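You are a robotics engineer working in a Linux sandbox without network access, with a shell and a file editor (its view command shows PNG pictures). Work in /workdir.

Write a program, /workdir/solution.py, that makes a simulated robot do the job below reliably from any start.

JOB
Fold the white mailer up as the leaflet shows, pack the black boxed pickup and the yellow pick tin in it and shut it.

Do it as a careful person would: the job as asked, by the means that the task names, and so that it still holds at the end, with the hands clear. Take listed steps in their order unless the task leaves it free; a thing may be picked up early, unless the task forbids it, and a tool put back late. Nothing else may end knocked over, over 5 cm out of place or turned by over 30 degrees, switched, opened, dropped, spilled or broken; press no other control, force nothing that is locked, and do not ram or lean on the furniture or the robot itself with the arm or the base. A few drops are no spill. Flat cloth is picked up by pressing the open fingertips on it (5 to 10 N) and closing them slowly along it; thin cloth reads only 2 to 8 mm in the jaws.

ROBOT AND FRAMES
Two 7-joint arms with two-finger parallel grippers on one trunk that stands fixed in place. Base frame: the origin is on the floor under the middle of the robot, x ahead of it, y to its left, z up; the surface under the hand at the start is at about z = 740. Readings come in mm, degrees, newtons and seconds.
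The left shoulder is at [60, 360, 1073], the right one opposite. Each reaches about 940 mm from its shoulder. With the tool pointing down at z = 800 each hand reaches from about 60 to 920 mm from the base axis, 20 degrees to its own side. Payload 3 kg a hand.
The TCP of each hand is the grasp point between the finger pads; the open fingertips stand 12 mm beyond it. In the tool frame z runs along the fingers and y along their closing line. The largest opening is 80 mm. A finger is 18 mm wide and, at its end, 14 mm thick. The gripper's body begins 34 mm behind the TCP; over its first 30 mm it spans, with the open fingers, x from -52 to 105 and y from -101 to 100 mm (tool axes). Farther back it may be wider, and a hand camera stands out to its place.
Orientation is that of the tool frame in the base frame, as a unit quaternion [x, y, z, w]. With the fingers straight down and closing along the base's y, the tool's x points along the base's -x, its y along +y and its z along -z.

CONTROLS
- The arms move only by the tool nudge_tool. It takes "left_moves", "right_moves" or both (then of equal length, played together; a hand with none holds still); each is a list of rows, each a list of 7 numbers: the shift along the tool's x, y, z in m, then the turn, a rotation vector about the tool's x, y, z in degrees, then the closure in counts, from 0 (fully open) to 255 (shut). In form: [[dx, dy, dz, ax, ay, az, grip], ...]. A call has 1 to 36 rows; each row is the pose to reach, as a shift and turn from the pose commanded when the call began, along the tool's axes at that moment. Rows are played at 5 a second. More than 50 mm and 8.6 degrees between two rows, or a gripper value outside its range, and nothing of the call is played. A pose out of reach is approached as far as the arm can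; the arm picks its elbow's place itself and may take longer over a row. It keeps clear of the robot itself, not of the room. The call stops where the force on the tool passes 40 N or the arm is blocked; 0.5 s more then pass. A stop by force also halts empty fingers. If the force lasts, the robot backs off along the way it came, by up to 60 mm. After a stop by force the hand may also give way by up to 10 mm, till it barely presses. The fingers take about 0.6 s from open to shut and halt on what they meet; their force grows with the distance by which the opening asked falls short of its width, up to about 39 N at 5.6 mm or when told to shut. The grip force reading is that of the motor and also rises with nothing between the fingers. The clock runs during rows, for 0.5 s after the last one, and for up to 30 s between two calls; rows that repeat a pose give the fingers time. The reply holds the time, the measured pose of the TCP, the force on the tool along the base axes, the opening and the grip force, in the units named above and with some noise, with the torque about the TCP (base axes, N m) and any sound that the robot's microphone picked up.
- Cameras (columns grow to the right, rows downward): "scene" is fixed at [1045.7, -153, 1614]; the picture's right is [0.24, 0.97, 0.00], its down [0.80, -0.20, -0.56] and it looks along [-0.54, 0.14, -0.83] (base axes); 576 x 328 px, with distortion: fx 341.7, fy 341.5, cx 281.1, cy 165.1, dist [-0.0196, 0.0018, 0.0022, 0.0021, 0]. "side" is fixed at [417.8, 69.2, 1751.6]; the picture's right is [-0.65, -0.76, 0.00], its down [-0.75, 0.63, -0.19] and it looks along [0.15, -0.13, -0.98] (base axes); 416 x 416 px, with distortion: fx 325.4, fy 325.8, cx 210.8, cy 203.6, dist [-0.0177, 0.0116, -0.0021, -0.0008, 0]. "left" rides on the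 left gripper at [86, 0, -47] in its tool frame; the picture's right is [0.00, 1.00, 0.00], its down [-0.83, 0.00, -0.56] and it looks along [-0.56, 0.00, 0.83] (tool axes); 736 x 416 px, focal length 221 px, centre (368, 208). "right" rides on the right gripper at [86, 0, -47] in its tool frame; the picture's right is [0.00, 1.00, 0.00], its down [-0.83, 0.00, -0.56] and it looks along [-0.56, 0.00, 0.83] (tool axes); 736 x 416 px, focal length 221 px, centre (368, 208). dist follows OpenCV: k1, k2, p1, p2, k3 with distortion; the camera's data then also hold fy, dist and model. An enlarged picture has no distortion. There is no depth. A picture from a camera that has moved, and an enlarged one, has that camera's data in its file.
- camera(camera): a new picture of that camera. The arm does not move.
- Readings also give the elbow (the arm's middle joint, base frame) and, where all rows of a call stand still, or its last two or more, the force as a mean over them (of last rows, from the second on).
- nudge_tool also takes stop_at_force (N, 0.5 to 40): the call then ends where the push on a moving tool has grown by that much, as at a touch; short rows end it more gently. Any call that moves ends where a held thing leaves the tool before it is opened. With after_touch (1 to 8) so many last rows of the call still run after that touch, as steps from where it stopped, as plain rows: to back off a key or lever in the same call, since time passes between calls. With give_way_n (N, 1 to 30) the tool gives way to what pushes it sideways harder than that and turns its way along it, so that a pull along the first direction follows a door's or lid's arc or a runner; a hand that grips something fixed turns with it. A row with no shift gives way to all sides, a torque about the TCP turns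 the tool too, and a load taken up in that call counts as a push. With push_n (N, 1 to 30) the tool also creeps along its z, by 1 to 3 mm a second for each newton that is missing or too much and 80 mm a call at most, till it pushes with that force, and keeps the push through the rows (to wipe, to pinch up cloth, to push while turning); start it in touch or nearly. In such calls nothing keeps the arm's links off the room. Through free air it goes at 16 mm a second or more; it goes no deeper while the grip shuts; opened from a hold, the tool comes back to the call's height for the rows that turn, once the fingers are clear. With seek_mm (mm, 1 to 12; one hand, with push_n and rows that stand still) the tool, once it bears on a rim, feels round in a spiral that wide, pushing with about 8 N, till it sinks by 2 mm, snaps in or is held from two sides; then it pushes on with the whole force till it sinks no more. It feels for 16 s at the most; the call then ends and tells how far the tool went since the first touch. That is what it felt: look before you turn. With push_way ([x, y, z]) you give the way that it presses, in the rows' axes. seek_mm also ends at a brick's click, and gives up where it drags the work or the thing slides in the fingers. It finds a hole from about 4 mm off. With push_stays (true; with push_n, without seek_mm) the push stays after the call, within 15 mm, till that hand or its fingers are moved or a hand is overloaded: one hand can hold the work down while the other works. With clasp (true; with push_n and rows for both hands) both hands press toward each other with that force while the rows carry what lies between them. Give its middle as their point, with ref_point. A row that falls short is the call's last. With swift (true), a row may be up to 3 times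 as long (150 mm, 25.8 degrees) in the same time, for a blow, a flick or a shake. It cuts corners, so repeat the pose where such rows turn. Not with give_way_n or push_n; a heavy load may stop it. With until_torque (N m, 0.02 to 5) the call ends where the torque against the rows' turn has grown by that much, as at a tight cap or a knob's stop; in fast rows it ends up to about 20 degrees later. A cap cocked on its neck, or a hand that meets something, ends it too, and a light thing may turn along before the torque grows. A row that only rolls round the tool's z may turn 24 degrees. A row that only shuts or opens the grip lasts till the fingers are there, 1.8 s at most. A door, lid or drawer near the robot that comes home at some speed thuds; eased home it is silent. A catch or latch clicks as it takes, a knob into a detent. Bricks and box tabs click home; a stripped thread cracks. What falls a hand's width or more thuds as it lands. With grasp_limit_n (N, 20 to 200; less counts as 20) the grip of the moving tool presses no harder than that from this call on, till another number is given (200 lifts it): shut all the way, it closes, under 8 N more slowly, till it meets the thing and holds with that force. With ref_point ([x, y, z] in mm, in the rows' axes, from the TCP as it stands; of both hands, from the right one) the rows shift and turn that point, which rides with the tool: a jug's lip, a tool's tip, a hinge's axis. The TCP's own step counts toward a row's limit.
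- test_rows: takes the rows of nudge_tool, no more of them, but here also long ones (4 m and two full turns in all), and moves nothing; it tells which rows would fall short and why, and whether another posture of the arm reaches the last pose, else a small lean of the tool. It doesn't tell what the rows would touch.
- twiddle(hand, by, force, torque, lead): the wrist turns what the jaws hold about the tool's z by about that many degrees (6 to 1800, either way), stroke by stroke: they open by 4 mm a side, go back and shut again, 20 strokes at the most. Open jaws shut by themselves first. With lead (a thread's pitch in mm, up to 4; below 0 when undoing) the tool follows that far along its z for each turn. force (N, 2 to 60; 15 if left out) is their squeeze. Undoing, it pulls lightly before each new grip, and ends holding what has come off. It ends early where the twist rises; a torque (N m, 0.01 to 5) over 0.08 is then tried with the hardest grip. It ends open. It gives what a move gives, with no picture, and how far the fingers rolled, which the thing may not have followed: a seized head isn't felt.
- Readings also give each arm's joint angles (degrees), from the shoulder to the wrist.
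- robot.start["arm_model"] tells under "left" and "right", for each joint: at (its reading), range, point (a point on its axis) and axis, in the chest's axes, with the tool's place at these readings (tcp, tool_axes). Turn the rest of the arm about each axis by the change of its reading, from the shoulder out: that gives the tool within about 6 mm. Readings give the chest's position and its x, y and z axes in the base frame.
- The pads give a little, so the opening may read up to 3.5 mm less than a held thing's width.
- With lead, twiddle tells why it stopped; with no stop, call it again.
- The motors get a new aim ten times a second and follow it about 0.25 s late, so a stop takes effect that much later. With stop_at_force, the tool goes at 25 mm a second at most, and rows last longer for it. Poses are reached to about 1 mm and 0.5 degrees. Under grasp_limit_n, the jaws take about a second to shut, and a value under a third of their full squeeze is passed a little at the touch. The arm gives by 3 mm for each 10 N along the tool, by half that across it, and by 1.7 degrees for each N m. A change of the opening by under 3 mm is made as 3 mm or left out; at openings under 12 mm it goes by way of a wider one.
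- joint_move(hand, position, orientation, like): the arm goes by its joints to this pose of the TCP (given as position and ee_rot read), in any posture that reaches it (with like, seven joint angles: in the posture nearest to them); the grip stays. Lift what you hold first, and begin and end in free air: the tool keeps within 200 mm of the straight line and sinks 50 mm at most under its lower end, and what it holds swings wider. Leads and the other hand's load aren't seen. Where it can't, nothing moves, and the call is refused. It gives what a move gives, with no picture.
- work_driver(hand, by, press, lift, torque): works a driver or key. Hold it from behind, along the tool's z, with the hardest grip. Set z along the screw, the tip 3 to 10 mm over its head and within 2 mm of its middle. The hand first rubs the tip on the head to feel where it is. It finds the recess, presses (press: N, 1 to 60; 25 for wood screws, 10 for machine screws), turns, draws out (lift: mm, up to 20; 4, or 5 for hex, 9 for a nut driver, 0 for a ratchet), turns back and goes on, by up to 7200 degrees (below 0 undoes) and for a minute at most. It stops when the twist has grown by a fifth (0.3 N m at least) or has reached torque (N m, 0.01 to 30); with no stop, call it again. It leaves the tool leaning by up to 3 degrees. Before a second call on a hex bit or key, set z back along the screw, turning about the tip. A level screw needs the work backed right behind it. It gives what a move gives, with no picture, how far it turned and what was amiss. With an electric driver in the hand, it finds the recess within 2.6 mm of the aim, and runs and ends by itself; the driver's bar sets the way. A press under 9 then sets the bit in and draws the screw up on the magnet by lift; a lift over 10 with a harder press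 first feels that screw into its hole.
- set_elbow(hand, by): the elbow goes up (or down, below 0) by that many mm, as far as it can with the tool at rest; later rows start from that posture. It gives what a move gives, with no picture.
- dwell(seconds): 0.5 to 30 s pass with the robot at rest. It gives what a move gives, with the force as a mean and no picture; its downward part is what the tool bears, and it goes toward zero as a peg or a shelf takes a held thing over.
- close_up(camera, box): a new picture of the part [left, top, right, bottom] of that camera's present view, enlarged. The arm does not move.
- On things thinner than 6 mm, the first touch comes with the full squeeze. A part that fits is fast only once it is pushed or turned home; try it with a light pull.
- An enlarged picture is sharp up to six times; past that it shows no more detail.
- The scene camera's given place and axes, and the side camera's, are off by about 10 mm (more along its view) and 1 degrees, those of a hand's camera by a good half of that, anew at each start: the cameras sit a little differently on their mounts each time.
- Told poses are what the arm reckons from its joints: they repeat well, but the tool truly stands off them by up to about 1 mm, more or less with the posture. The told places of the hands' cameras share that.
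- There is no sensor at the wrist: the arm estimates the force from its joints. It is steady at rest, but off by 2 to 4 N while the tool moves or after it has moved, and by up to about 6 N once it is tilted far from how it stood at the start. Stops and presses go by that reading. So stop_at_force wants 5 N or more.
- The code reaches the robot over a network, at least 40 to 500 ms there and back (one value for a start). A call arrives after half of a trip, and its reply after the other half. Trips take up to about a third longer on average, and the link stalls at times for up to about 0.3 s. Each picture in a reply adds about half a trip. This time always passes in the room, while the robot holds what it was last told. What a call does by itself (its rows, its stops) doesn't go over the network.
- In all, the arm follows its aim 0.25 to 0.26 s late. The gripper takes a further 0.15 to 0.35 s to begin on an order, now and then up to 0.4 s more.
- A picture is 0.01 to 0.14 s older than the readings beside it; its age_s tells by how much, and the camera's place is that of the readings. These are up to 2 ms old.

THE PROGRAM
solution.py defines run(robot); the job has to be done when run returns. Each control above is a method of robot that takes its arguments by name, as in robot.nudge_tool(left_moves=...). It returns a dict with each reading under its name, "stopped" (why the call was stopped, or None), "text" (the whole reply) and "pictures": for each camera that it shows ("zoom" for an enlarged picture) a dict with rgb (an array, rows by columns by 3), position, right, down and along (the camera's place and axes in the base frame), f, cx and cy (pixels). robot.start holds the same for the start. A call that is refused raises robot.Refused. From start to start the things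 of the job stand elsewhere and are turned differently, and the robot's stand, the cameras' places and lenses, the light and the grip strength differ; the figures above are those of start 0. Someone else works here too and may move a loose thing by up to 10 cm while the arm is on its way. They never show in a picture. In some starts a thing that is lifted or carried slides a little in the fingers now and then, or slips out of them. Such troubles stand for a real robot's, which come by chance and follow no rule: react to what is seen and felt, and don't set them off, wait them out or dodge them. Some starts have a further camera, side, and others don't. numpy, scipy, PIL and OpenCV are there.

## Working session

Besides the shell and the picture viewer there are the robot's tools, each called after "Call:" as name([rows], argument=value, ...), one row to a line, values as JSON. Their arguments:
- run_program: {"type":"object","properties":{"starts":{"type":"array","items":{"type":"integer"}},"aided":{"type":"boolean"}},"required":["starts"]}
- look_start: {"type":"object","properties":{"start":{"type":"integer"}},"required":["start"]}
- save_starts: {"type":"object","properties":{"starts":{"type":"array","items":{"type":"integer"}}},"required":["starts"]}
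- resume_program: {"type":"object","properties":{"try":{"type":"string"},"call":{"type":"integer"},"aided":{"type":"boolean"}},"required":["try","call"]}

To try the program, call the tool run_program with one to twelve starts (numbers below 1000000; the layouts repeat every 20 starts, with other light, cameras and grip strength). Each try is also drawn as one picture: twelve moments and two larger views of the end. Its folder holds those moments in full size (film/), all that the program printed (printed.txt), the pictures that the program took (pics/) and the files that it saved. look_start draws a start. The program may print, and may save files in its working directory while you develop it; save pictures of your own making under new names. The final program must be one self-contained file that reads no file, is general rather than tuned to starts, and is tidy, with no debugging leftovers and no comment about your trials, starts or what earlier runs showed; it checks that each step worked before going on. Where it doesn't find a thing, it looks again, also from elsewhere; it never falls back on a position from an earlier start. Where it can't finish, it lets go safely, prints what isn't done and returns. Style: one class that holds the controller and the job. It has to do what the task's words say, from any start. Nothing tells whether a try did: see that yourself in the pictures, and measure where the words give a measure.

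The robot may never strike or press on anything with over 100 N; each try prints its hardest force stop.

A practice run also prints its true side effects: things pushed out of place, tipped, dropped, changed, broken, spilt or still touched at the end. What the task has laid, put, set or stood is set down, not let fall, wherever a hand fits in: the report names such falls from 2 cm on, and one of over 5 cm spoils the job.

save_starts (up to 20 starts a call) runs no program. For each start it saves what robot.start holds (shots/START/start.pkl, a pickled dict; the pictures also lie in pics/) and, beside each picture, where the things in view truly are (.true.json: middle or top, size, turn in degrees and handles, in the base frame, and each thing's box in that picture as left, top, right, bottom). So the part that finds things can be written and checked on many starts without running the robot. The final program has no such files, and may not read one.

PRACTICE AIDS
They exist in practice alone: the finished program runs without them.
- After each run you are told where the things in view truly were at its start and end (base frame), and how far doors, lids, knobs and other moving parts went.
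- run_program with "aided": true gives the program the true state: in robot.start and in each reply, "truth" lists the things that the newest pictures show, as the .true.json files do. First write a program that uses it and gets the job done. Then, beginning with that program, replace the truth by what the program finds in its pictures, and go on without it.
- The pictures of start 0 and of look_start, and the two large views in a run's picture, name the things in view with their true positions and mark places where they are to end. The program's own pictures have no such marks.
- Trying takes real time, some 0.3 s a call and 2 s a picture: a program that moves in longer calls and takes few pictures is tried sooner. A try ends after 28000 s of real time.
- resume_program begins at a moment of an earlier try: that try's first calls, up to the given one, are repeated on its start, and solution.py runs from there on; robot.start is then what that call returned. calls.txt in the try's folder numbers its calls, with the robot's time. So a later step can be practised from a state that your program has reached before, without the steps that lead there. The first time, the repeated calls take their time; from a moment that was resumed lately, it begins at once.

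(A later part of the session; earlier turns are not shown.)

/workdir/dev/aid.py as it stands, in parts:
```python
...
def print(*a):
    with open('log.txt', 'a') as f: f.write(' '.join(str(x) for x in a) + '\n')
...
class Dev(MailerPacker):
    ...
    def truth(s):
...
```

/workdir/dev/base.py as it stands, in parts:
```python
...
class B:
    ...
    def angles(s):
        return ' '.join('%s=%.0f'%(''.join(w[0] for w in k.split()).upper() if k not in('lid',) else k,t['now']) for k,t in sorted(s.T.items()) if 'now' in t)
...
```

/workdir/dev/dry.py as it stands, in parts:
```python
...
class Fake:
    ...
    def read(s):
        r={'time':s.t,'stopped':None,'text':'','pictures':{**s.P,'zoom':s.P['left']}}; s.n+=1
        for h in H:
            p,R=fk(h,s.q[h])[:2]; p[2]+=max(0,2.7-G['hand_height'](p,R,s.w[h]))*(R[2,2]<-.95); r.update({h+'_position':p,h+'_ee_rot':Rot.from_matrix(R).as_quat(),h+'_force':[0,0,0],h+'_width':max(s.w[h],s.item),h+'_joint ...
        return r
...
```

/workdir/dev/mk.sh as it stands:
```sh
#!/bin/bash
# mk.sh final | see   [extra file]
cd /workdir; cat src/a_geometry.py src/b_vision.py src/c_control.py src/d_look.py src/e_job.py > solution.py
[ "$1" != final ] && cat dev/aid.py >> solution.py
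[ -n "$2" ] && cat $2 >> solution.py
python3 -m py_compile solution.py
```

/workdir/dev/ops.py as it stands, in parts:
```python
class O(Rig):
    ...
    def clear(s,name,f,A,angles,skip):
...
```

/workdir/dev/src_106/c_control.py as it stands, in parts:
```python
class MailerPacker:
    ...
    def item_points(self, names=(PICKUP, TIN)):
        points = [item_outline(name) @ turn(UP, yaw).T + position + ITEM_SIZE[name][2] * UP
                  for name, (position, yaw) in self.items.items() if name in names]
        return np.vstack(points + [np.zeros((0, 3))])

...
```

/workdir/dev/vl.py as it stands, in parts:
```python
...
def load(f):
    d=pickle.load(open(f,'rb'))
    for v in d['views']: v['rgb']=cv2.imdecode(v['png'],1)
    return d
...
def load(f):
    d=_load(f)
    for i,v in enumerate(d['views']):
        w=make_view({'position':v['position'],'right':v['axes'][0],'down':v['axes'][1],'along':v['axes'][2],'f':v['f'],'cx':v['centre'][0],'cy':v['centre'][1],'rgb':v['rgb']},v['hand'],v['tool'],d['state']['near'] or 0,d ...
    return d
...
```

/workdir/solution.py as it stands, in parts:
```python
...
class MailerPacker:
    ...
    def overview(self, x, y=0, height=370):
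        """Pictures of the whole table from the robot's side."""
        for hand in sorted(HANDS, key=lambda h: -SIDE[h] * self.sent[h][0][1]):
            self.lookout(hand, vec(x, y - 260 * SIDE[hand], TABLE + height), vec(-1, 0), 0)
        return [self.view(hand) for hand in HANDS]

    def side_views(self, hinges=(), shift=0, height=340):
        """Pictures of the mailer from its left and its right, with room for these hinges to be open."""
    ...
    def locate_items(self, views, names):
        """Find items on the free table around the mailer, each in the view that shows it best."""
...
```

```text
truly, parts that move: white mailer left lid wing turns from 90 (shut) to 0 (open) degrees: 0 at the start, 0 to 150.9 on the way, 89 at the end; white mailer left back ear turns from 90 (shut) to 0 (open) degrees: 0 at the start, -25.4 to 141.4 on the way, 89.5 at the end; white mailer tuck flap turns from 90 (shut) to 0 (open) degrees: -0 at the start, -0 to 136.8 on the way, 88.2 at the end; white mailer lid turns from 90 (shut) to 0 (open) degrees: -0 at the start, -0.4 to 91.3 on the way, 91.3 at the end; white mailer left inner wall turns from 90 (shut) to 0 (open) degrees: 0 at the start, 0 to 137.1 on the way, 91.8 at the end; white mailer left wall top turns from 90 (shut) to 0 (open) degrees: 0 at the start, -5.6 to 89 on the way, 87.5 at the end; white mailer back wall turns from 90 (shut) to 0 (open) degrees: -0 at the start, -0.3 to 146.9 on the way, 91.2 at the end; white mailer left outer wall turns from 90 (shut) to 0 (open) degrees: -0 at the start, -2.1 to 90.6 on the way, 89.5 at the end

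start 91: the program ran to its end; ended at 1357 s after 509 calls; force stops 0; side effects: none; picture: runs/107_start91/film.png
truly, at the start (base frame, mm): white mailer middle [396.0, -25.0, 741.0], turned -103.0 degrees; black boxed pickup middle [451.0, 261.0, 749.0], turned 96.0 degrees; white mailer inside top [400.0, -26.0, 743.0], turned -103.0 degrees; yellow pick tin middle [401.0, -395.0, 748.0], turned -78.0 degrees; white mailer right lid wing middle [535.0, -158.0, 741.0], turned to 0.0 degrees (shut 90.0, open 0.0); white mailer right back ear middle [451.0, -149.0, 741.0], turned to 0.0 degrees (shut 90.0, open 0.0); white mailer right inner wall middle [354.0, -203.0, 741.0], turned to 0.0 degrees (shut 90.0, open 0.0); white mailer left inner wall middle [437.0, 154.0, 741.0], turned to 0.0 degrees (shut 90.0, open 0.0); white mailer right wall top middle [362.0, -172.0, 741.0], turned to 0.0 degrees (shut 90.0, open 0.0); white mailer left back ear middle [500.0, 63.0, 741.0], turned to 0.0 degrees (shut 90.0, open 0.0); white mailer left lid wing middle [580.0, 34.0, 741.0], turned to 0.0 degrees (shut 90.0, open 0.0); white mailer left wall top middle [430.0, 122.0, 741.0], turned to 0.0 degrees (shut 90.0, open 0.0); white mailer right outer wall middle [369.0, -140.0, 741.0], turned to -0.0 degrees (shut 90.0, open 0.0); white mailer tuck flap middle [633.0, -80.0, 741.0], turned to -0.0 degrees (shut 90.0, open 0.0); white mailer left outer wall middle [423.0, 90.0, 741.0], turned to -0.0 degrees (shut 90.0, open 0.0); white mailer lid middle [557.0, -62.0, 741.0], turned to -0.0 degrees (shut 90.0, open 0.0)
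truly, at the end (base frame, mm): white mailer middle [444.0, -54.0, 741.0], turned -90.0 degrees; black boxed pickup middle [447.0, -24.0, 752.0], turned -180.0 degrees; white mailer inside top [448.0, -54.0, 743.0], turned -90.0 degrees; yellow pick tin middle [443.0, -81.0, 751.0], turned -169.0 degrees; white mailer left wall top middle [444.0, 32.0, 801.0], turned to 87.6 degrees (shut 90.0, open 0.0); white mailer right wall top middle [444.0, -139.0, 800.0], turned to 93.8 degrees (shut 90.0, open 0.0); white mailer left lid wing middle [445.0, 24.0, 777.0], turned to 89.0 degrees (shut 90.0, open 0.0); white mailer left outer wall middle [444.0, 35.0, 771.0], turned to 89.5 degrees (shut 90.0, open 0.0); white mailer left front ear middle [414.0, 32.0, 770.0], turned to 89.5 degrees (shut 90.0, open 0.0); white mailer left inner wall middle [444.0, 28.0, 772.0], turned to 91.7 degrees (shut 90.0, open 0.0); white mailer right lid wing middle [445.0, -131.0, 777.0], turned to 89.0 degrees (shut 90.0, open 0.0); white mailer right outer wall middle [444.0, -142.0, 771.0], turned to 89.5 degrees (shut 90.0, open 0.0); white mailer right back ear middle [474.0, -139.0, 769.0], turned to 89.5 degrees (shut 90.0, open 0.0); white mailer right inner wall middle [444.0, -135.0, 771.0], turned to 85.5 degrees (shut 90.0, open 0.0); white mailer left back ear middle [474.0, 31.0, 769.0], turned to 89.5 degrees (shut 90.0, open 0.0); white mailer right front ear middle [414.0, -139.0, 770.0], turned to 89.5 degrees (shut 90.0, open 0.0)
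truly, parts that move: white mailer right lid wing turns from 90 (shut) to 0 (open) degrees: 0 at the start, -0.1 to 140.4 on the way, 89 at the end; white mailer right back ear turns from 90 (shut) to 0 (open) degrees: 0 at the start, -19.8 to 142.5 on the way, 89.5 at the end; white mailer right inner wall turns from 90 (shut) to 0 (open) degrees: 0 at the start, 0 to 137.7 on the way, 85.5 at the end; white mailer left inner wall turns from 90 (shut) to 0 (open) degrees: 0 at the start, 0 to 137.7 on the way, 91.7 at the end; white mailer right wall top turns from 90 (shut) to 0 (open) degrees: 0 at the start, -5.4 to 94.9 on the way, 93.8 at the end; white mailer left back ear turns from 90 (shut) to 0 (open) degrees: 0 at the start, -19.8 to 143.6 on the way, 89.5 at the end; white mailer left lid wing turns from 90 (shut) to 0 (open) degrees: 0 at the start, 0 to 147.3 on the way, 89 at the end; white mailer left wall top turns from 90 (shut) to 0 (open) degrees: 0 at the start, -5.4 to 89 on the way, 87.6 at the end
```

View /workdir/runs/107_start89/film.png

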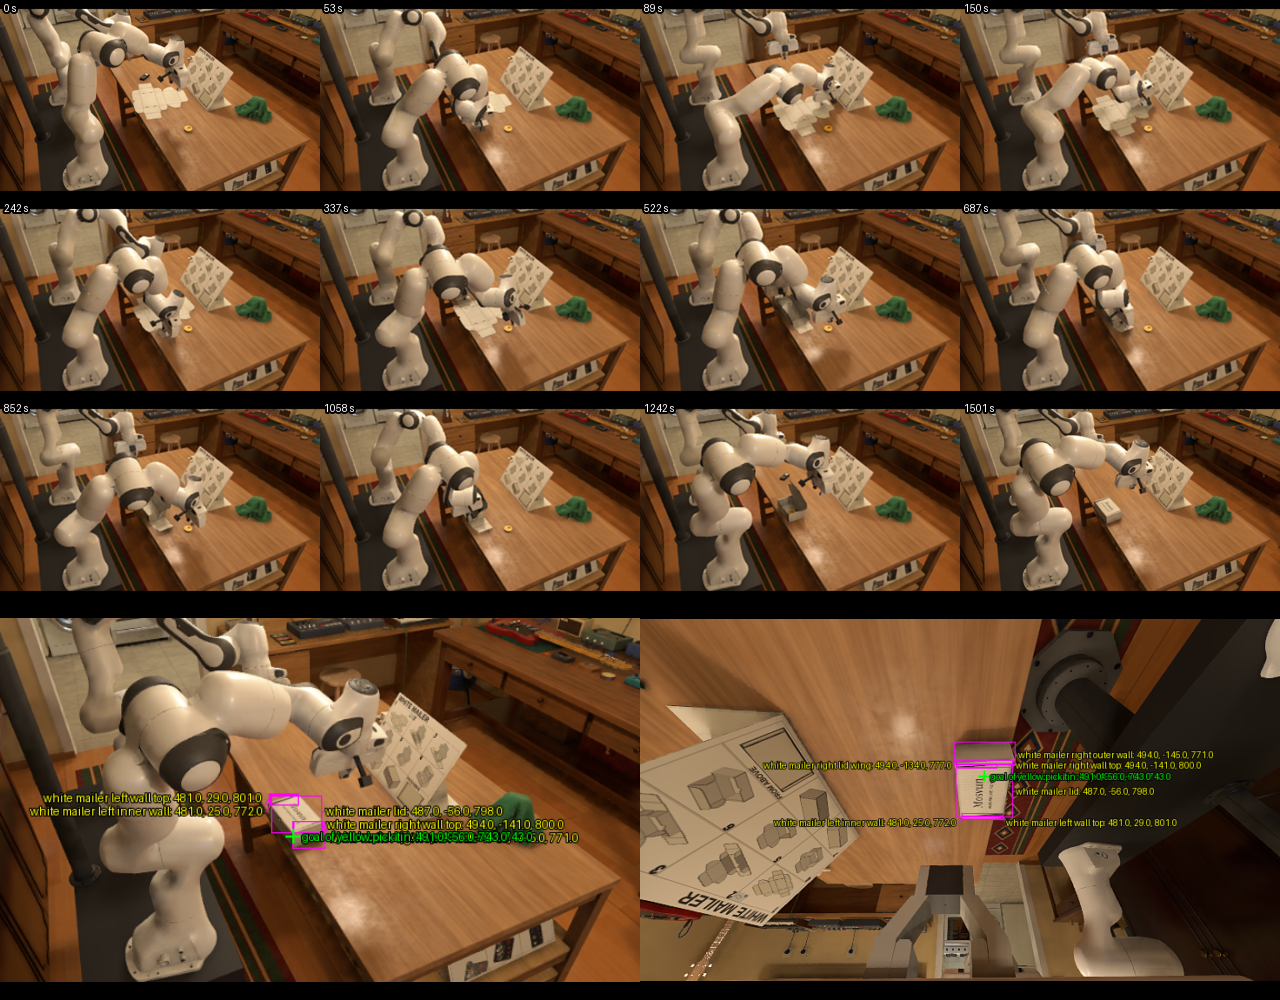

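```bash
cd /workdir; for s in 80 81 82 83 84 85 86 87 88 89 90 91; do echo "$s: $(cat runs/107_start$s/printed.txt | head -3)"; done; ls runs/107_start89; ls runs/107_start89/pics | tail -30; tail -5 runs/107_start89/calls.txt | cut -c1-200; df -h /workdir | tail -1
```

```text
80: 
81: 
82: 
83: Interrupted: no arm gets there
84: 
85: 
86: 
87: 
88: 
89: 
90: 
91: 
calls.txt
film
film.png
pics
printed.txt
solution.py
525_zoom.json
525_zoom.png
526_zoom.json
526_zoom.png
533_zoom.json
533_zoom.png
539_left.json
539_left.png
540_right.json
540_right.png
543_left.json
543_left.png
558_zoom.json
558_zoom.png
559_zoom.json
559_zoom.png
566_zoom.json
566_zoom.png
587_zoom.json
587_zoom.png
588_zoom.json
588_zoom.png
608_zoom.json
608_zoom.png
609_zoom.json
609_zoom.png
629_zoom.json
629_zoom.png
630_zoom.json
630_zoom.png
563 1495.3 s nudge_tool
564 1499.3 s joint_move
565 1500.5 s dwell
566 1500.6 s close_up
567 1500.9 s close_up
/dev/vda        252G  5.6G   76G   7% /
```

```bash
cd /workdir; cat > dev/ins.py <<'E'
# montage of the last look from straight above into the box, for the tries of a run
import sys, glob, json, cv2, numpy as np
tiles=[]
for d in sorted(glob.glob('runs/%s*' % sys.argv[1]), key=lambda d:int(d.split('start')[1].split('_')[0])):
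    best=None
    for f in sorted(glob.glob(d+'/pics/*_zoom.json'), key=lambda f:int(f.split('/')[-1].split('_')[0])):
        j=json.load(open(f)); a=np.array(j['along']); 
        if abs(a[2]+0.827)<0.03: best=f
    im=cv2.imread(best.replace('.json','.png')) if best else np.zeros((416,736,3),np.uint8)
    h,w=im.shape[:2]; im=cv2.resize(im[:, w//2-h*2//3:w//2+h*2//3],(300,225))
    cv2.putText(im,d.split('start')[1],(4,20),0,0.7,(0,255,0),2); tiles.append(im)
while len(tiles)%4: tiles.append(tiles[0]*0)
cv2.imwrite('pics/ins.png',np.vstack([np.hstack(tiles[i:i+4]) for i in range(0,len(tiles),4)]))
E
python3 dev/ins.py 107_; cat runs/107_start89/pics/566_zoom.json | head -c 600
```

```text
{"position": [497.8, -112.4, 1081.2], "right": [-0.9995, -0.0317, 0.0048], "down": [-0.0236, 0.8277, 0.5607], "along": [-0.0218, 0.5603, -0.828], "f": 255.0, "cx": 407.7, "cy": 239.6, "age_s": 0.04}
```

View /workdir/pics/ins.png

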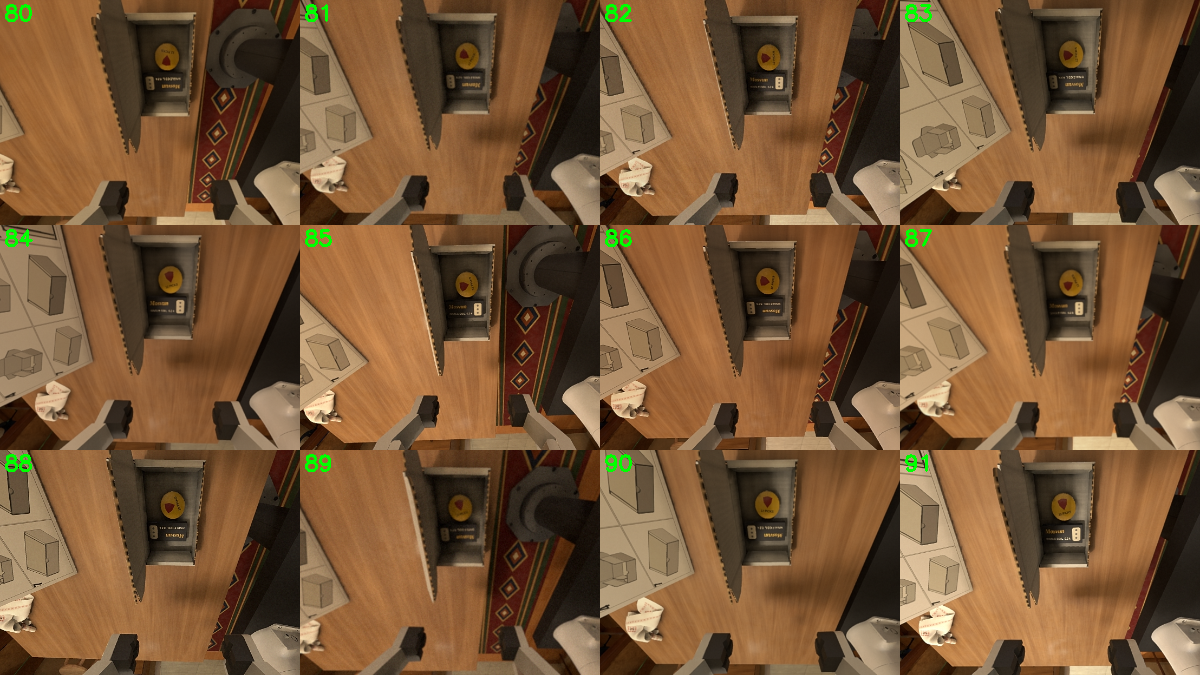

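```bash
cd /workdir; cat dev/dry.py; cat dev/dryall.sh; cat dev/drysum.py; cat dev/ds.py; ls shots
```

```text
"fake robot: python3 dev/dry.py [starts]; runs solution.py (mk.sh truth) kinematically"
import sys,os,pickle,json,glob,time,numpy as np
os.chdir('/workdir'); G={}; exec(open('solution.py').read(),G); G['DRY']=True; Rot=G['Rotation']; H=G['HANDS']; fk=G['arm_frames']; track=G['track']
class Fake:
    class Refused(Exception): pass
    def __init__(s,n):
        d=pickle.load(open(f'shots/{n}/start.pkl','rb')); s.q={h:np.array(d[h+'_joint angles']) for h in H}; s.w={h:80 for h in H}; s.g={h:0 for h in H}; s.t=0; s.n=0; s.P=d['pictures']; s.item=0
        s.cmd={h:fk(h,s.q[h])[:2] for h in H}
        s.start={**s.read(),'pictures':s.P,'truth':[t for f in glob.glob(f'shots/{n}/pics/*.true.json') for t in json.load(open(f))['things']]}
    def read(s):
        r={'time':s.t,'stopped':None,'text':'','pictures':{**s.P,'zoom':s.P['left']}}; s.n+=1
        for h in H:
            p,R=fk(h,s.q[h])[:2]; p[2]+=max(0,2.7-G['hand_height'](p,R,s.w[h]))*(R[2,2]<-.95); r.update({h+'_position':p,h+'_ee_rot':Rot.from_matrix(R).as_quat(),h+'_force':[0,0,0],h+'_width':max(s.w[h],s.item),h+'_joint angles':s.q[h],h+'_grip_force':s.g[h]})
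        return r
    def nudge_tool(s,**kw):
        if 'grasp_limit_n' in kw: s.item=0 if kw['grasp_limit_n']>100 else [s.w[h]-27 for h in H if h+'_moves' in kw][0]; s.g=dict.fromkeys(H,0)
        for h in H:
            p0,R0=s.cmd[h]; w0=s.w[h]
            for r in kw.get(h+'_moves',[]):
                s.cmd[h]=(p0+R0@np.array(r[:3])*1000,R0@Rot.from_rotvec(r[3:6],degrees=True).as_matrix()); s.q[h]=track(h,s.q[h],*s.cmd[h]); s.w[h]=80*(1-r[6]/255); s.t+=.2
            s.g[h]=10*(3<w0-s.w[h]<5)
            if np.linalg.norm(fk(h,s.q[h])[0]-s.cmd[h][0])>3: G['print']('  UNREACHED',h)
        s.t+=.7; return s.read()
    def joint_move(s,hand,position,orientation,like):
        s.cmd[hand]=(np.array(position),Rot.from_quat(orientation).as_matrix()); s.q[hand]=track(hand,np.array(like),*s.cmd[hand]); s.t+=3; return s.read()
    def dwell(s,seconds): s.t+=seconds; return s.read()
    def camera(s,**k): return s.read()
    close_up=camera
for n in map(int,sys.argv[1:] or range(20)):
    out=[]; G['print']=lambda *a:out.append(' '.join(str(x) for x in a)); f=Fake(n); t=time.process_time()
    G['run'](f)
    if 'ALL' not in os.environ: out=[x.strip() for x in out if x[0]!='#' and x[:3]!='END' or 'slide' in x]
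    print(n,'t=%.0f calls=%d cpu=%.0f'%(f.t,f.n,time.process_time()-t),*['\n   '+x[:130] for x in out[:int(os.environ.get('N',10))]],flush=True)
cd /workdir; sh dev/mk.sh see && (N=${N:-8} timeout 560 python3 dev/dry.py 0 1 2 3 4 5 6 7 8 9 > /tmp/d1.txt & N=${N:-8} timeout 560 python3 dev/dry.py 10 11 12 13 14 15 16 17 18 19 > /tmp/d2.txt; wait; cat /tmp/d1.txt /tmp/d2.txt | grep -v '#.* slide' | awk '/^[0-9]/{printf "\n%s %s",$1,$4;next}{$1=$1;printf " |%s",$0}')
import sys,re
for fn in sys.argv[1:]:
    print(fn)
    for blk in re.split(r'\n(?=\d+ t=)',open(fn).read()):
        out=blk.split()[0]+':'
        for sec in blk.split('# ')[1:]:
            T=[list(map(int,x)) for x in re.findall(r'hands (-?\d+) forearm (-?\d+) joints (-?\d+)',sec)]; R=list(map(int,re.findall(r'ROUTE \w+ (-?\d+)',sec)))
            m=[min(t[i] for t in T) for i in range(3)] if T else None
            t=''.join(' %s%d'%(c,v) for c,v,l in zip('hfj',m,(5,25,3)) if v<l) if m else ''
            t+=' r%d'%min(R) if R else ''; t+=' IK' if 'IK' in sec else ''
            if t: out+=' | '+sec.split()[0]+t
        print(out)
"from ds import *; b=dry_at(run, call): the planner on the fake robot, in the state of a try at that call"
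import sys,os,re
sys.path.insert(0,'/workdir/dev'); from cl import calls
src=open('/workdir/dev/dry.py').read().split('for n in map')[0]; exec(src); G['print']=print
globals().update({k:v for k,v in G.items() if k[0]!='_' and k not in ('calls','print')})
def dry_at(run,n):
    cs=[c for c in calls(run) if c['n']<=n]; r=[c['reply'] for c in cs if 'left_joint angles' in c['reply']][-1]
    f=Fake(int(re.findall(r'start(\d+)',run)[0])%20)
    for h in H: f.q[h]=np.array(r[h+'_joint angles']); f.w[h]=r[h+'_width']; f.cmd[h]=fk(h,f.q[h])[:2]
    f.start.update(f.read()); b=G['Dev'](f); b.__dict__.update(cs[-1]['state']); return b
0
1
10
11
12
13
14
15
16
17
18
19
2
3
4
5
6
7
8
9
```

```bash
cd /workdir; cat > /tmp/lay.py <<'E'
import json,glob,re,numpy as np
tab={}
for f in sorted(glob.glob('runs/10[1-6]_start*/log.txt')):
    m=re.search(r'start(\d+)',f); t=open(f).read(); k=re.search(r'table (\d+)\.\.(\d+) \(card (\d+)\.\.(\d+)',t)
    if k: tab[int(m.group(1))%20]=k.groups()
for s in range(20):
    T={}
    for f in glob.glob('shots/%d/pics/*.true.json'%s):
        j=json.load(open(f)); j=j if isinstance(j,list) else j.get('things',j)
        for t in j: T[t['name']]=t
    g=lambda n:(*np.round(T[n].get('centre',T[n].get('middle'))[:2]).astype(int),round(T[n].get('yaw',0))) if n in T else None
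    m=g('white mailer'); 
    rel=lambda p: p and (p[0]-m[0],p[1]-m[1],p[2])
    print(s,*[tuple(int(x) for x in q) if q else None for q in (m,rel(g('black boxed pickup')),rel(g('yellow pick tin')),rel(g('mailer leaflet')))],tab.get(s))
E
python3 /tmp/lay.py
```

```text
0 (512, 15, -53) (95, 278, 22) (95, -356, -54) None ('377', '827', '347', '765')
1 (405, 94, -86) (78, 255, -71) (53, -397, -120) None ('281', '737', '287', '682')
2 (485, -51, -118) (19, 331, 91) (24, -309, -89) None ('283', '759', '339', '754')
3 (376, -20, -103) (61, 266, -49) (65, -368, -87) (394, -49, -79) ('231', '637', '245', '654')
4 (379, 7, -36) (-27, 344, 10) (32, -306, -122) (360, -27, -97) ('181', '619', '181', '596')
5 (566, 23, -38) (14, 311, 82) (0, -353, -74) None ('380', '790', '370', '786')
6 (446, -60, -70) (59, 412, -18) (21, -292, -100) None ('280', '720', '306', '721')
7 (429, -197, -81) (33, 415, 147) (70, -275, -105) None ('281', '711', '303', '707')
8 (393, -78, -94) (74, 293, 5) (105, -369, -68) None ('280', '716', '274', '669')
9 (553, 79, -104) (87, 290, 36) (91, -384, -75) None ('433', '851', '421', '831')
10 (365, -65, -88) (36, 327, -76) (26, -310, -94) (371, -55, -92) ('183', '635', '251', '643')
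11 (396, -25, -103) (55, 286, 96) (5, -370, -78) (406, -59, -99) ('232', '676', '266', '675')
12 (326, -136, -96) (123, 295, -12) (103, -369, -117) (460, -60, -92) ('232', '682', '208', '606')
13 (387, -48, -63) (67, 342, -133) (17, -270, -84) (416, -8, -90) ('230', '702', '240', '656')
14 (383, -221, -79) (31, 343, -39) (16, -297, -103) None ('230', '638', '254', '660')
15 (457, 7, -136) (-6, 291, -88) (8, -331, -96) None ('281', '721', '273', '689')
16 (385, -114, -100) (70, 284, 96) (46, -315, -98) None ('231', '657', '259', '664')
17 (438, 10, -70) (72, 234, 70) (81, -386, -80) None ('332', '768', '298', '714')
18 (327, -69, -102) (37, 339, -23) (73, -319, -109) (412, -11, -84) ('183', '619', '199', '607')
19 (363, -113, -58) (8, 294, -119) (-4, -312, -86) None ('183', '639', '211', '626')
```

```bash
cd /workdir; cat > dev/syn.py <<'E'
"synthetic layouts on the fake robot (see build): python3 dev/syn.py seed0 seed1 ; NEAR=481 forces the table edge"
import sys,os
exec(open('/workdir/dev/dry.py').read().split('for n in map')[0])
vec,turn,UP,TABLE=[G[k] for k in ('vec','turn','UP','TABLE')]
def layout(seed):
    r=np.random.default_rng(seed)
    near=float(os.environ.get('NEAR') or r.choice([181,231,281,331,381,431],p=[.2,.2,.2,.12,.14,.14]))
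    while True:
        far=near+r.uniform(405,460); o=vec(near+r.uniform(90,205),r.uniform(-250,130),TABLE); yaw=-90+np.clip(r.normal(0,30),-60,60)
        card=G['card_points']({},o,turn(UP,yaw))
        if card[:,0].max()>far-5 or card[:,0].min()<near-30: continue
        P=(o+vec(r.uniform(-35,130),r.uniform(225,420)),r.uniform(-180,180)); T=(o+vec(r.uniform(-15,110),-r.uniform(260,405)),0.)
        gap=lambda n,p:np.linalg.norm((G['item_outline'](n)@turn(UP,p[1]).T+p[0])[:,None,:2]-card[:,:2],axis=2).min()
        if min(gap(G['PICKUP'],P),gap(G['TIN'],T))>18: return near,far,o,yaw,P,T
def play(seed):
    near,far,o,yaw,P,T=layout(seed); out=[]; G['print']=lambda *a:out.append(' '.join(str(x) for x in a)); f=Fake(seed%20)
    f.start['truth']=[dict(name='white mailer',centre=o,yaw=yaw,tilt=0),dict(name='black boxed pickup',centre=P[0],yaw=P[1]),dict(name='yellow pick tin',centre=T[0],yaw=0.)]
    def survey(s):
        s.overview(275); s.origin,s.yaw=s.truth(); s.side_views(); s.near,s.far=near,far; s.locate_items([],list(G['ITEM_SIZE']))
    G['Dev'].survey=survey
    G['Dev'].true_item=lambda s,k:(vec(*s.T[k]['centre'][:2],TABLE),s.T[k]['yaw'])
    G['run'](f)
    head='%d near %d far %d m %d,%d,%d P %d,%d T %d,%d calls %d'%(seed,near,far,*o[:2],yaw,*P[0][:2],*T[0][:2],f.n)
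    if 'ALL' in os.environ: print(head,*out,sep='\n'); return
    notes=[]; op=''
    for x in out:
        if x[0]=='#': op=' '.join(x.split()[1:])
        elif x[:3]!='END':
            n='[%s] %s'%(op,x.strip()[:70])
            if n not in notes: notes.append(n)
    print(head,*['\n     '+n for n in notes[:5]+notes[5:][-1:]],flush=True)
if __name__=='__main__':
    for seed in range(int(sys.argv[1]),int(sys.argv[2])): play(seed)
E
cat > /tmp/gap.py <<'E'
import json,glob,numpy as np
G={}; exec(open('/workdir/solution.py').read(),G); vec,turn,UP=G['vec'],G['turn'],G['UP']
for s in range(20):
    T={t['name']:t for f in glob.glob('shots/%d/pics/*.true.json'%s) for t in json.load(open(f))['things']}
    m=T['white mailer']; card=G['card_points']({},vec(*m['centre']),turn(UP,m['yaw']))
    print(s,*[round(np.linalg.norm((G['item_outline'](n)@turn(UP,T[k]['yaw']).T+T[k]['centre'])[:,None,:2]-card[:,:2],axis=2).min()) for n,k in (('pickup','black boxed pickup'),('pick tin','yellow pick tin'))],end=' | ')
E
python3 /tmp/gap.py; echo; sh dev/mk.sh see; export PYTHONPATH=dev:$PYTHONPATH; (timeout 570 python3 dev/syn.py 0 20 > /tmp/s1.txt 2>&1 & timeout 570 python3 dev/syn.py 20 40 > /tmp/s2.txt 2>&1; wait); cat /tmp/s1.txt /tmp/s2.txt
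```

```text
0 31 136 | 1 36 165 | 2 83 105 | 3 20 143 | 4 100 126 | 5 36 175 | 6 197 55 | 7 166 48 | 8 60 148 | 9 45 171 | 10 68 76 | 11 32 131 | 12 80 150 | 13 114 47 | 14 97 60 | 15 87 87 | 16 33 82 | 17 32 156 | 18 101 102 | 19 74 108 | 
0 near 331 far 786 m 490,27,-111 P 610,411 T 582,-237 calls 497
1 near 281 far 712 m 483,115,-146 P 538,394 T 590,-219 calls 524
2 near 231 far 657 m 342,-118,-84 P 454,257 T 443,-446 calls 522
3 near 181 far 609 m 326,-189,-115 P 309,111 T 364,-534 calls 147 
     [slide [ 286.8 -190. ]] Interrupted: no arm gets there 
     [slide [ 286.8 -190. ]] Not done: the mailer is not in a place to work on it; the mailer is no
4 near 431 far 864 m 633,-219,-139 P 660,162 T 727,-558 calls 105 
     [slide [ 519. -100.]] Interrupted: no arm gets there 
     [slide [ 519. -100.]] Not done: the mailer is not in a place to work on it; the mailer is no
5 near 381 far 830 m 530,-141,-55 P 558,163 T 521,-546 calls 521
6 near 281 far 692 m 376,73,-84 P 503,459 T 367,-217 calls 550
7 near 331 far 761 m 455,-144,-86 P 494,179 T 565,-519 calls 522 
     [fold_ear right back] TIGHT fold_ear right fore 20 joint 18 leaflet 200 item 121 
     [fold_ear right back] TIGHT fold_ear right fore 21 joint 16 leaflet 200 item 200
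8 near 231 far 657 m 371,-108,-61 P 415,163 T 379,-396 calls 528 
     [fold_ear right back] TIGHT fold_ear right fore 20 joint 18 leaflet 95 item 46 
     [fold_ear right back] TIGHT fold_ear right fore 21 joint 16 leaflet 183 item 114
9 near 431 far 851 m 590,45,-55 P 706,438 T 578,-277 calls 204 
     [fold_back_wall] Interrupted: no arm gets there 
     [fold_back_wall] Not done: the back wall is not folded; the mailer is not packed and sh
10 near 431 far 882 m 556,118,-93 P 574,398 T 582,-239 calls 517
11 near 181 far 620 m 313,-55,-69 P 323,196 T 382,-389 calls 526 
     [slide [ 297.2 -110. ]] TIGHT slide right fore 168 joint 3 leaflet 200 item 52 
     [slide [ 297.2 -110. ]] TIGHT slide right fore 167 joint 1 leaflet 200 item 56 
     [slide [ 297.2 -110. ]] TIGHT slide right fore 170 joint 1 leaflet 200 item 61 
     [slide [ 297.2 -110. ]] TIGHT slide right fore 176 joint -1 leaflet 200 item 118 
     [slide [ 297.2 -110. ]] TIGHT slide right fore 138 joint -1 leaflet 37 item 102
12 near 231 far 650 m 368,-77,-63 P 486,197 T 437,-474 calls 526
13 near 431 far 883 m 614,-150,-50 P 735,194 T 713,-553 calls 517
14 near 381 far 826 m 516,-57,-105 P 589,357 T 559,-446 calls 521
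15 near 331 far 780 m 460,-232,-78 P 449,132 T 502,-634 calls 501
16 near 281 far 730 m 392,14,-85 P 471,426 T 460,-269 calls 515 
     [roll_wall right] Interrupted: no arm gets there 
     [roll_wall right] Not done: the right side wall is not latched; the mailer is not packed
17 near 381 far 807 m 520,-17,-116 P 487,256 T 515,-422 calls 515
18 near 231 far 667 m 395,-30,-41 P 380,255 T 493,-419 calls 525
19 near 281 far 736 m 402,-227,-69 P 485,150 T 426,-620 calls 527
20 near 231 far 680 m 333,-86,-93 P 413,157 T 354,-411 calls 528
21 near 381 far 832 m 551,-165,-53 P 673,125 T 618,-489 calls 549
22 near 231 far 682 m 381,53,-118 P 443,358 T 454,-331 calls 531
23 near 331 far 771 m 435,-206,-77 P 541,57 T 510,-535 calls 525
24 near 231 far 681 m 402,-94,-63 P 373,287 T 393,-402 calls 527 
     [slide [358.1 -30. ]] ROUTE right 8 [190.4   4.8  32.3]
25 near 181 far 586 m 295,-110,-89 P 292,308 T 296,-402 calls 541 
     [slide [263. -20.]] TIGHT slide right fore 113 joint 3 leaflet 200 item 15 
     [slide [263. -20.]] TIGHT slide right fore 112 joint 1 leaflet 200 item 15 
     [slide [263. -20.]] TIGHT slide right fore 113 joint -2 leaflet 200 item 19 
     [slide [263. -20.]] TIGHT slide left fore 118 joint -3 leaflet 200 item 33 
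     [slide [263. -20.]] TIGHT slide left fore 85 joint -3 leaflet 33 item 43 
     [pack pick tin] Not done: the pick tin is not in the box; the mailer is not packed and
26 near 281 far 716 m 443,-185,-48 P 437,138 T 549,-521 calls 527
27 near 331 far 785 m 455,-115,-89 P 464,263 T 521,-504 calls 490
28 near 381 far 829 m 508,60,-68 P 485,473 T 516,-274 calls 523
29 near 181 far 613 m 330,-149,-88 P 299,152 T 318,-443 calls 533 
     [slide [ 290.8 -160. ]] TIGHT slide right fore 64 joint 2 leaflet 33 item 117 
     [slide [ 290.8 -160. ]] TIGHT slide right fore 90 joint 1 leaflet 200 item 113 
     [slide [ 290.8 -160. ]] TIGHT slide right fore 90 joint 0 leaflet 200 item 31 
     [slide [ 290.8 -160. ]] TIGHT slide right fore 92 joint -1 leaflet 200 item 31 
     [slide [ 290.8 -160. ]] TIGHT slide right fore 92 joint -2 leaflet 200 item 32 
     [slide [ 438.8 -110. ]] TIGHT slide right fore 200 joint 3 leaflet 90 item 19
30 near 231 far 659 m 331,-24,-98 P 439,263 T 366,-370 calls 519
31 near 431 far 870 m 589,1,-130 P 649,253 T 660,-382 calls 517
32 near 181 far 617 m 314,-127,-109 P 439,286 T 403,-453 calls 531
33 near 281 far 717 m 475,-153,-137 P 499,219 T 485,-488 calls 520
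34 near 181 far 633 m 298,-2,-70 P 394,394 T 349,-402 calls 522
35 near 231 far 685 m 414,-188,-150 P 438,37 T 403,-532 calls 210 
     [slide [362.7 -20. ]] Interrupted: no arm gets there 
     [slide [362.7 -20. ]] Not done: the mailer is not in a place to work on it; the mailer is no
36 near 181 far 614 m 332,82,-116 P 321,371 T 399,-312 calls 522 
     [slide [291.1 -20. ]] TIGHT slide right fore 200 joint -6 leaflet 200 item 105 
     [slide [291.1 -20. ]] ROUTE right 63 [107.  -16.5  32.1] 
     [slide [291.1 -20. ]] TIGHT slide right fore 200 joint -27 leaflet 131 item 76 
     [pack pickup] TIGHT pack left fore 200 joint -77 leaflet 200 item 200 
     [pack pickup] TIGHT pack left fore 200 joint -73 leaflet 200 item 200 
     [pack pickup] TIGHT pack left fore 200 joint -93 leaflet 115 item 200
37 near 331 far 774 m 428,-132,-93 P 497,170 T 509,-393 calls 517
38 near 281 far 728 m 402,-201,-66 P 384,129 T 489,-529 calls 528
39 near 281 far 722 m 458,0,-128 P 461,269 T 514,-400 calls 517
```

```bash
cd /workdir; export PYTHONPATH=dev:$PYTHONPATH; for s in 9 16 25; do ALL=1 python3 dev/syn.py $s $((s+1)) | awk '!a[$0]++' | cut -c1-110 | grep -v TIGHT | tail -14; done
```

```text
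9 near 431 far 851 m 590,45,-55 P 706,438 T 578,-277 calls 204
#12 slide [519. -90.]
#36 curl tuck flap
#53 curl tuck flap
#70 crease_front_wall
#91 slide [499. -50.]
#115 fold_back_wall
Interrupted: no arm gets there
#131 fold_back_wall
#149 fold_back_wall
#167 fold_back_wall
#185 fold_back_wall
Not done: the back wall is not folded; the mailer is not packed and shut.
END 415 s cpu 5
#296 fold_ear left front
#322 roll_wall left
#356 roll_wall right
Interrupted: no arm gets there
#374 set_aside pick tin
#389 roll_wall right
#409 set_aside pick tin
#424 roll_wall right
#444 set_aside pick tin
#459 roll_wall right
#479 set_aside pick tin
#494 roll_wall right
Not done: the right side wall is not latched; the mailer is not packed and shut.
END 1106 s cpu 15
#299 fold_ear right front
#321 fold_ear left back
#341 fold_ear left front
#367 roll_wall left
#401 roll_wall right
#444 pack pick tin
Interrupted: no arm gets there
#460 pack pick tin
#476 pack pick tin
#492 pack pick tin
#508 pack pick tin
#524 pack pick tin
Not done: the pick tin is not in the box; the mailer is not packed and shut.
END 1168 s cpu 19
```

```bash
cd /workdir; cat > /tmp/dbg.py <<'E'
import sys; sys.argv=sys.argv[:1]+sys.argv[1:]
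src=open('/workdir/dev/syn.py').read().split("if __name__")[0]; exec(src)
P=G['MailerPacker']; old=P.enter; seen=[]
def enter(s,ways,*a,**k):
    try: return old(s,ways,*a,**k)
    except RuntimeError as e:
        if not seen:
            seen.append(1); print(' op',s.op,'origin',s.origin[:2],s.yaw,'obstacle',s.obstacle,{k:round(v) for k,v in s.angles.items() if v})
            for h,poses in ways[:5]:
                print('  ',h,[tuple(int(x) for x in p[0]) for p in (poses[0],poses[-1])],'r',[int(np.linalg.norm((p[0]-G['SHOULDER'][h])[:2])) for p in poses],'postures',[len(G['postures'](h,*p[:2])) for p in poses],'items',[int(min(G['box_distance'](G['hand_boxes'](o),(s.item_points([n])-p)@r) for p,r,o in poses)) for n in s.items])
        raise
P.enter=enter
import io,contextlib
for seed in map(int,sys.argv[1:]):
    seen.clear(); print(seed); 
    _p=print
    import builtins
    os.environ.pop('ALL',None); play(seed)
E
export PYTHONPATH=dev:$PYTHONPATH; python3 /tmp/dbg.py 3 4 35 9 25 | grep -v "^     \["
```

```text
3
 op slide origin [ 326.1 -189.3] -115.95639228824825 obstacle None {}
   right [(305, -228, 765), (284, -233, 757)] r [278, 274, 270, 267, 264, 260, 257] postures [0, 0, 0, 0, 0, 0, 0] items [226, 179]
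   right [(307, -234, 765), (289, -238, 757)] r [277, 274, 270, 267, 265, 262, 259] postures [0, 0, 0, 0, 0, 0, 0] items [267, 167]
   right [(305, -228, 765), (284, -233, 757)] r [278, 274, 270, 267, 264, 260, 257] postures [0, 0, 0, 0, 0, 0, 0] items [226, 179]
3 near 181 far 609 m 326,-189,-115 P 309,111 T 364,-534 calls 147 
4
 op slide origin [ 633.3 -219.3] -139.2419188375394 obstacle None {}
   left [(759, -106, 764), (516, 69, 756)] r [841, 790, 739, 688, 638, 589, 541] postures [0, 13, 14, 14, 16, 17, 18] items [25, 358]
   left [(766, -107, 765), (521, 73, 757)] r [846, 795, 744, 692, 641, 591, 542] postures [0, 13, 14, 14, 16, 17, 17] items [36, 362]
   left [(759, -106, 764), (516, 69, 756)] r [841, 790, 739, 688, 638, 589, 541] postures [0, 11, 12, 14, 15, 17, 18] items [25, 358]
4 near 431 far 864 m 633,-219,-139 P 660,162 T 727,-558 calls 105 
35
 op slide origin [ 414.5 -188.2] -150.0 obstacle pickup {}
   left [(560, -101, 765), (360, 149, 757)] r [680, 626, 572, 518, 465, 415, 366] postures [13, 15, 17, 20, 21, 11, 7] items [-2, 360]
   left [(566, -102, 765), (364, 154, 757)] r [686, 631, 577, 522, 469, 417, 367] postures [13, 15, 16, 18, 29, 11, 7] items [-5, 376]
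   left [(560, -101, 765), (360, 149, 757)] r [680, 626, 572, 518, 465, 415, 366] postures [8, 10, 12, 14, 17, 10, 7] items [-2, 360]
35 near 231 far 685 m 414,-188,-150 P 438,37 T 403,-532 calls 210 
9
 op fold_back_wall origin [499. -50.] -90.0 obstacle None {'front wall': 20, 'tuck flap': 20}
   right [(780, -19, 753), (394, -20, 843)] r [796, 722, 628, 537, 476] postures [0, 8, 12, 17, 15] items [318, 216]
9 near 431 far 851 m 590,45,-55 P 706,438 T 578,-277 calls 204 
25
 op pack origin [411. -20.] -90.0 obstacle None {'front wall': 89, 'back wall': 87, 'lid': 4, 'tuck flap': 20, 'left front ear': 86, 'left back ear': 86, 'left outer wall': 90, 'left wall top': 90, 'left inner wall': 90, 'right front ear': 86, 'right back ear': 86, 'right outer wall': 90, 'right wall top': 90, 'right inner wall': 90}
   right [(294, -402, 816), (406, -44, 772)] r [238, 238, 238, 337, 450, 468, 468] postures [0, 0, 0, 17, 17, 15, 16] items [223, 13]
   right [(294, -401, 816), (406, -44, 772)] r [238, 238, 238, 337, 450, 468, 468] postures [0, 0, 4, 17, 17, 15, 16] items [223, 13]
   right [(294, -404, 816), (406, -44, 772)] r [239, 239, 239, 337, 450, 468, 468] postures [0, 0, 8, 17, 17, 15, 16] items [223, 13]
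   right [(296, -401, 816), (406, -44, 772)] r [239, 239, 239, 337, 450, 468, 468] postures [0, 1, 0, 17, 17, 15, 16] items [223, 13]
   right [(296, -404, 816), (406, -44, 772)] r [240, 240, 240, 337, 450, 468, 468] postures [0, 9, 0, 17, 17, 15, 16] items [223, 13]
25 near 181 far 586 m 295,-110,-89 P 292,308 T 296,-402 calls 541 
```

```bash
cd /workdir; cat dev/vi.py dev/vl.py; for d in runs/10[456]_start*; do awk -v d=${d#runs/} '/pack pickup/{f=1;next} f&&/items/{printf "%s %s %s | ", d,$1,substr($0,index($0,"err")+4);f=0}' $d/log.txt; done | sed 's/_start/:/g; s/items/#/g'
```

```text
exec(open('dev/vl.py').read())
rows=[]
for f in sys.argv[1:]:
    d=load(f'runs/{f}.pkl'); b=packer(d)
    if not np.any(b.mount['left']):
        e=load(f'runs/{f[:-3]}003.pkl'); c=packer(e); c.fit(e['views'],(),True); b.mount=c.mount
    V=b.corrected(d['views']); ims=[]; b.items={}; b.locate_items(d['views'],d['names'])
    for k,n in (('black boxed pickup',PICKUP),('yellow pick tin',TIN)):
        if n not in d['names']: continue
        c=vec(*d['T'][k]['centre'][:2],TABLE); v=min(V,key=lambda v:np.linalg.norm(v['position']-c))
        s=np.linalg.norm(v['position']-c)/v['f']*2.6; p=project(v,c+8*UP); M=np.array([[s,0,180-s*p[0]],[0,s,180-s*p[1]]]); w=lambda x:cv2.warpAffine(x,M,(360,360),flags=cv2.INTER_CUBIC)
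        a=w(v['rgb'])
        for pose,col in (((c,d['T'][k]['yaw']),(0,255,0)),(b.items.get(n),(0,0,255))):
            if pose is None: continue
            o=item_outline(n)@turn(UP,pose[1]).T+pose[0]; h=cv2.convexHull(project(v,np.vstack([o,o+ITEM_SIZE[n][2]*UP])).astype(np.float32))[:,0]
            cv2.polylines(a,[(s*(h-p)+180).round().astype(np.int32)],True,col)
        ims+=[a,np.dstack([np.clip(w(v[n])*255,0,255).astype(np.uint8)]*3)]
    rows+=ims
sheet(rows,'/tmp/a.png',4)
"helpers to load looks"
import sys,os,pickle,glob,numpy as np,cv2,time
os.chdir('/workdir'); np.set_printoptions(precision=1,suppress=True,linewidth=170)
G={}; exec(''.join(open(f'src/{n}.py').read() for n in 'a_geometry b_vision c_control d_look e_job'.split()),G); globals().update({k:v for k,v in G.items() if k[0]!='_'})
def load(f):
    d=pickle.load(open(f,'rb'))
    for v in d['views']: v['rgb']=cv2.imdecode(v['png'],1)
    return d
def sheet(ims,name,cols=2):
    ims=list(ims)+[ims[0]*0]*(-len(ims)%cols)
    cv2.imwrite(name,np.vstack([np.hstack(ims[i:i+cols]) for i in range(0,len(ims),cols)])[...,::-1])
_load=load
def load(f):
    d=_load(f)
    for i,v in enumerate(d['views']):
        w=make_view({'position':v['position'],'right':v['axes'][0],'down':v['axes'][1],'along':v['axes'][2],'f':v['f'],'cx':v['centre'][0],'cy':v['centre'][1],'rgb':v['rgb']},v['hand'],v['tool'],d['state']['near'] or 0,d['state']['far'] or 2000); w['rgb']=v['rgb']; d['views'][i]=w
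    return d
def packer(d,**over):
    b=MailerPacker.__new__(MailerPacker); b.__dict__.update(pickle.loads(pickle.dumps(d['state']))); b.__dict__.update(over); return b
def draw(b,v,scale=1):
    v=b.corrected([v])[0]; im=cv2.resize(v['rgb'],None,fx=scale,fy=scale,interpolation=cv2.INTER_CUBIC); m=edge_marks(v,stacked_frames(b.angles,b.origin,b.axes),2)
    for p,o,r in zip(m[2],m[4],m[5].max(1)): cv2.circle(im,tuple(np.round((p+.5)*scale-.5).astype(int).tolist()),1,(255,0,0) if r<.15 else (0,200,0) if o else (0,80,255),-1)
    return im
def short(k): return k if k == 'lid' else ''.join(w[0] for w in k.split()).upper()
104:49 #30 [-2.5 -3.9] -2 | 104:50 #37 [-1.   1.1] -0 | 104:58 #30 [-4.9  1.3] -1 | 105:41 #33 [-1.5  2.2] 0 | 105:42 #31 [-1.4  1.3] 0 | 105:43 #32 [-4.3  3.3] -2 | 105:45 #34 [-2.7  2.4] 0 | 105:46 #30 [-4.   1.7] -2 | 105:47 #30 [-9.7  5.4] -3 | 105:48 #30 [-4.3 -2.5] -0 | 105:51 #30 [-0.1  2.7] 0 | 105:55 #31 [-1.   1.6] 1 | 105:56 #30 [ 1.8 -2.7] 0 | 105:57 #30 [-1.8  1.2] 0 | 105:57 #35 [-9.8  2.3] -1 | 105:59 #35 [0.7 4.1] -1 | 106:60 #35 [-0.5  0.3] 0 | 106:61 #30 [-0.8  1.7] -1 | 106:64 #31 [-1.5  0.9] 0 | 106:69 #30 [-1.4 -4.3] 0 | 106:69 #35 [-0.4 -2.1] -0 | 106:70 #30 [-1.2  1.5] 1 | 106:71 #30 [-1.   0.7] -2 | 106:72 #30 [-1.6  2.4] 0 | 106:73 #30 [-1.  -1.2] -0 | 106:73 #35 [-0.  -0.2] 0 | 106:74 #34 [-3.2  3. ] -2 | 106:76 #31 [ 0.6 -0.5] -2 | 106:78 #30 [-2.7  1.6] -1 | 106:79 #31 [2.1 4.3] -2 | 
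```

```bash
cd /workdir; export PYTHONPATH=dev:$PYTHONPATH; python3 dev/vi.py 105_start47/look030 105_start57/look035 105_start43/look032 106_start79/look031 104_start58/look030 106_start60/look035 && cp /tmp/a.png pics/vi.png
```

```text
(no output)
```

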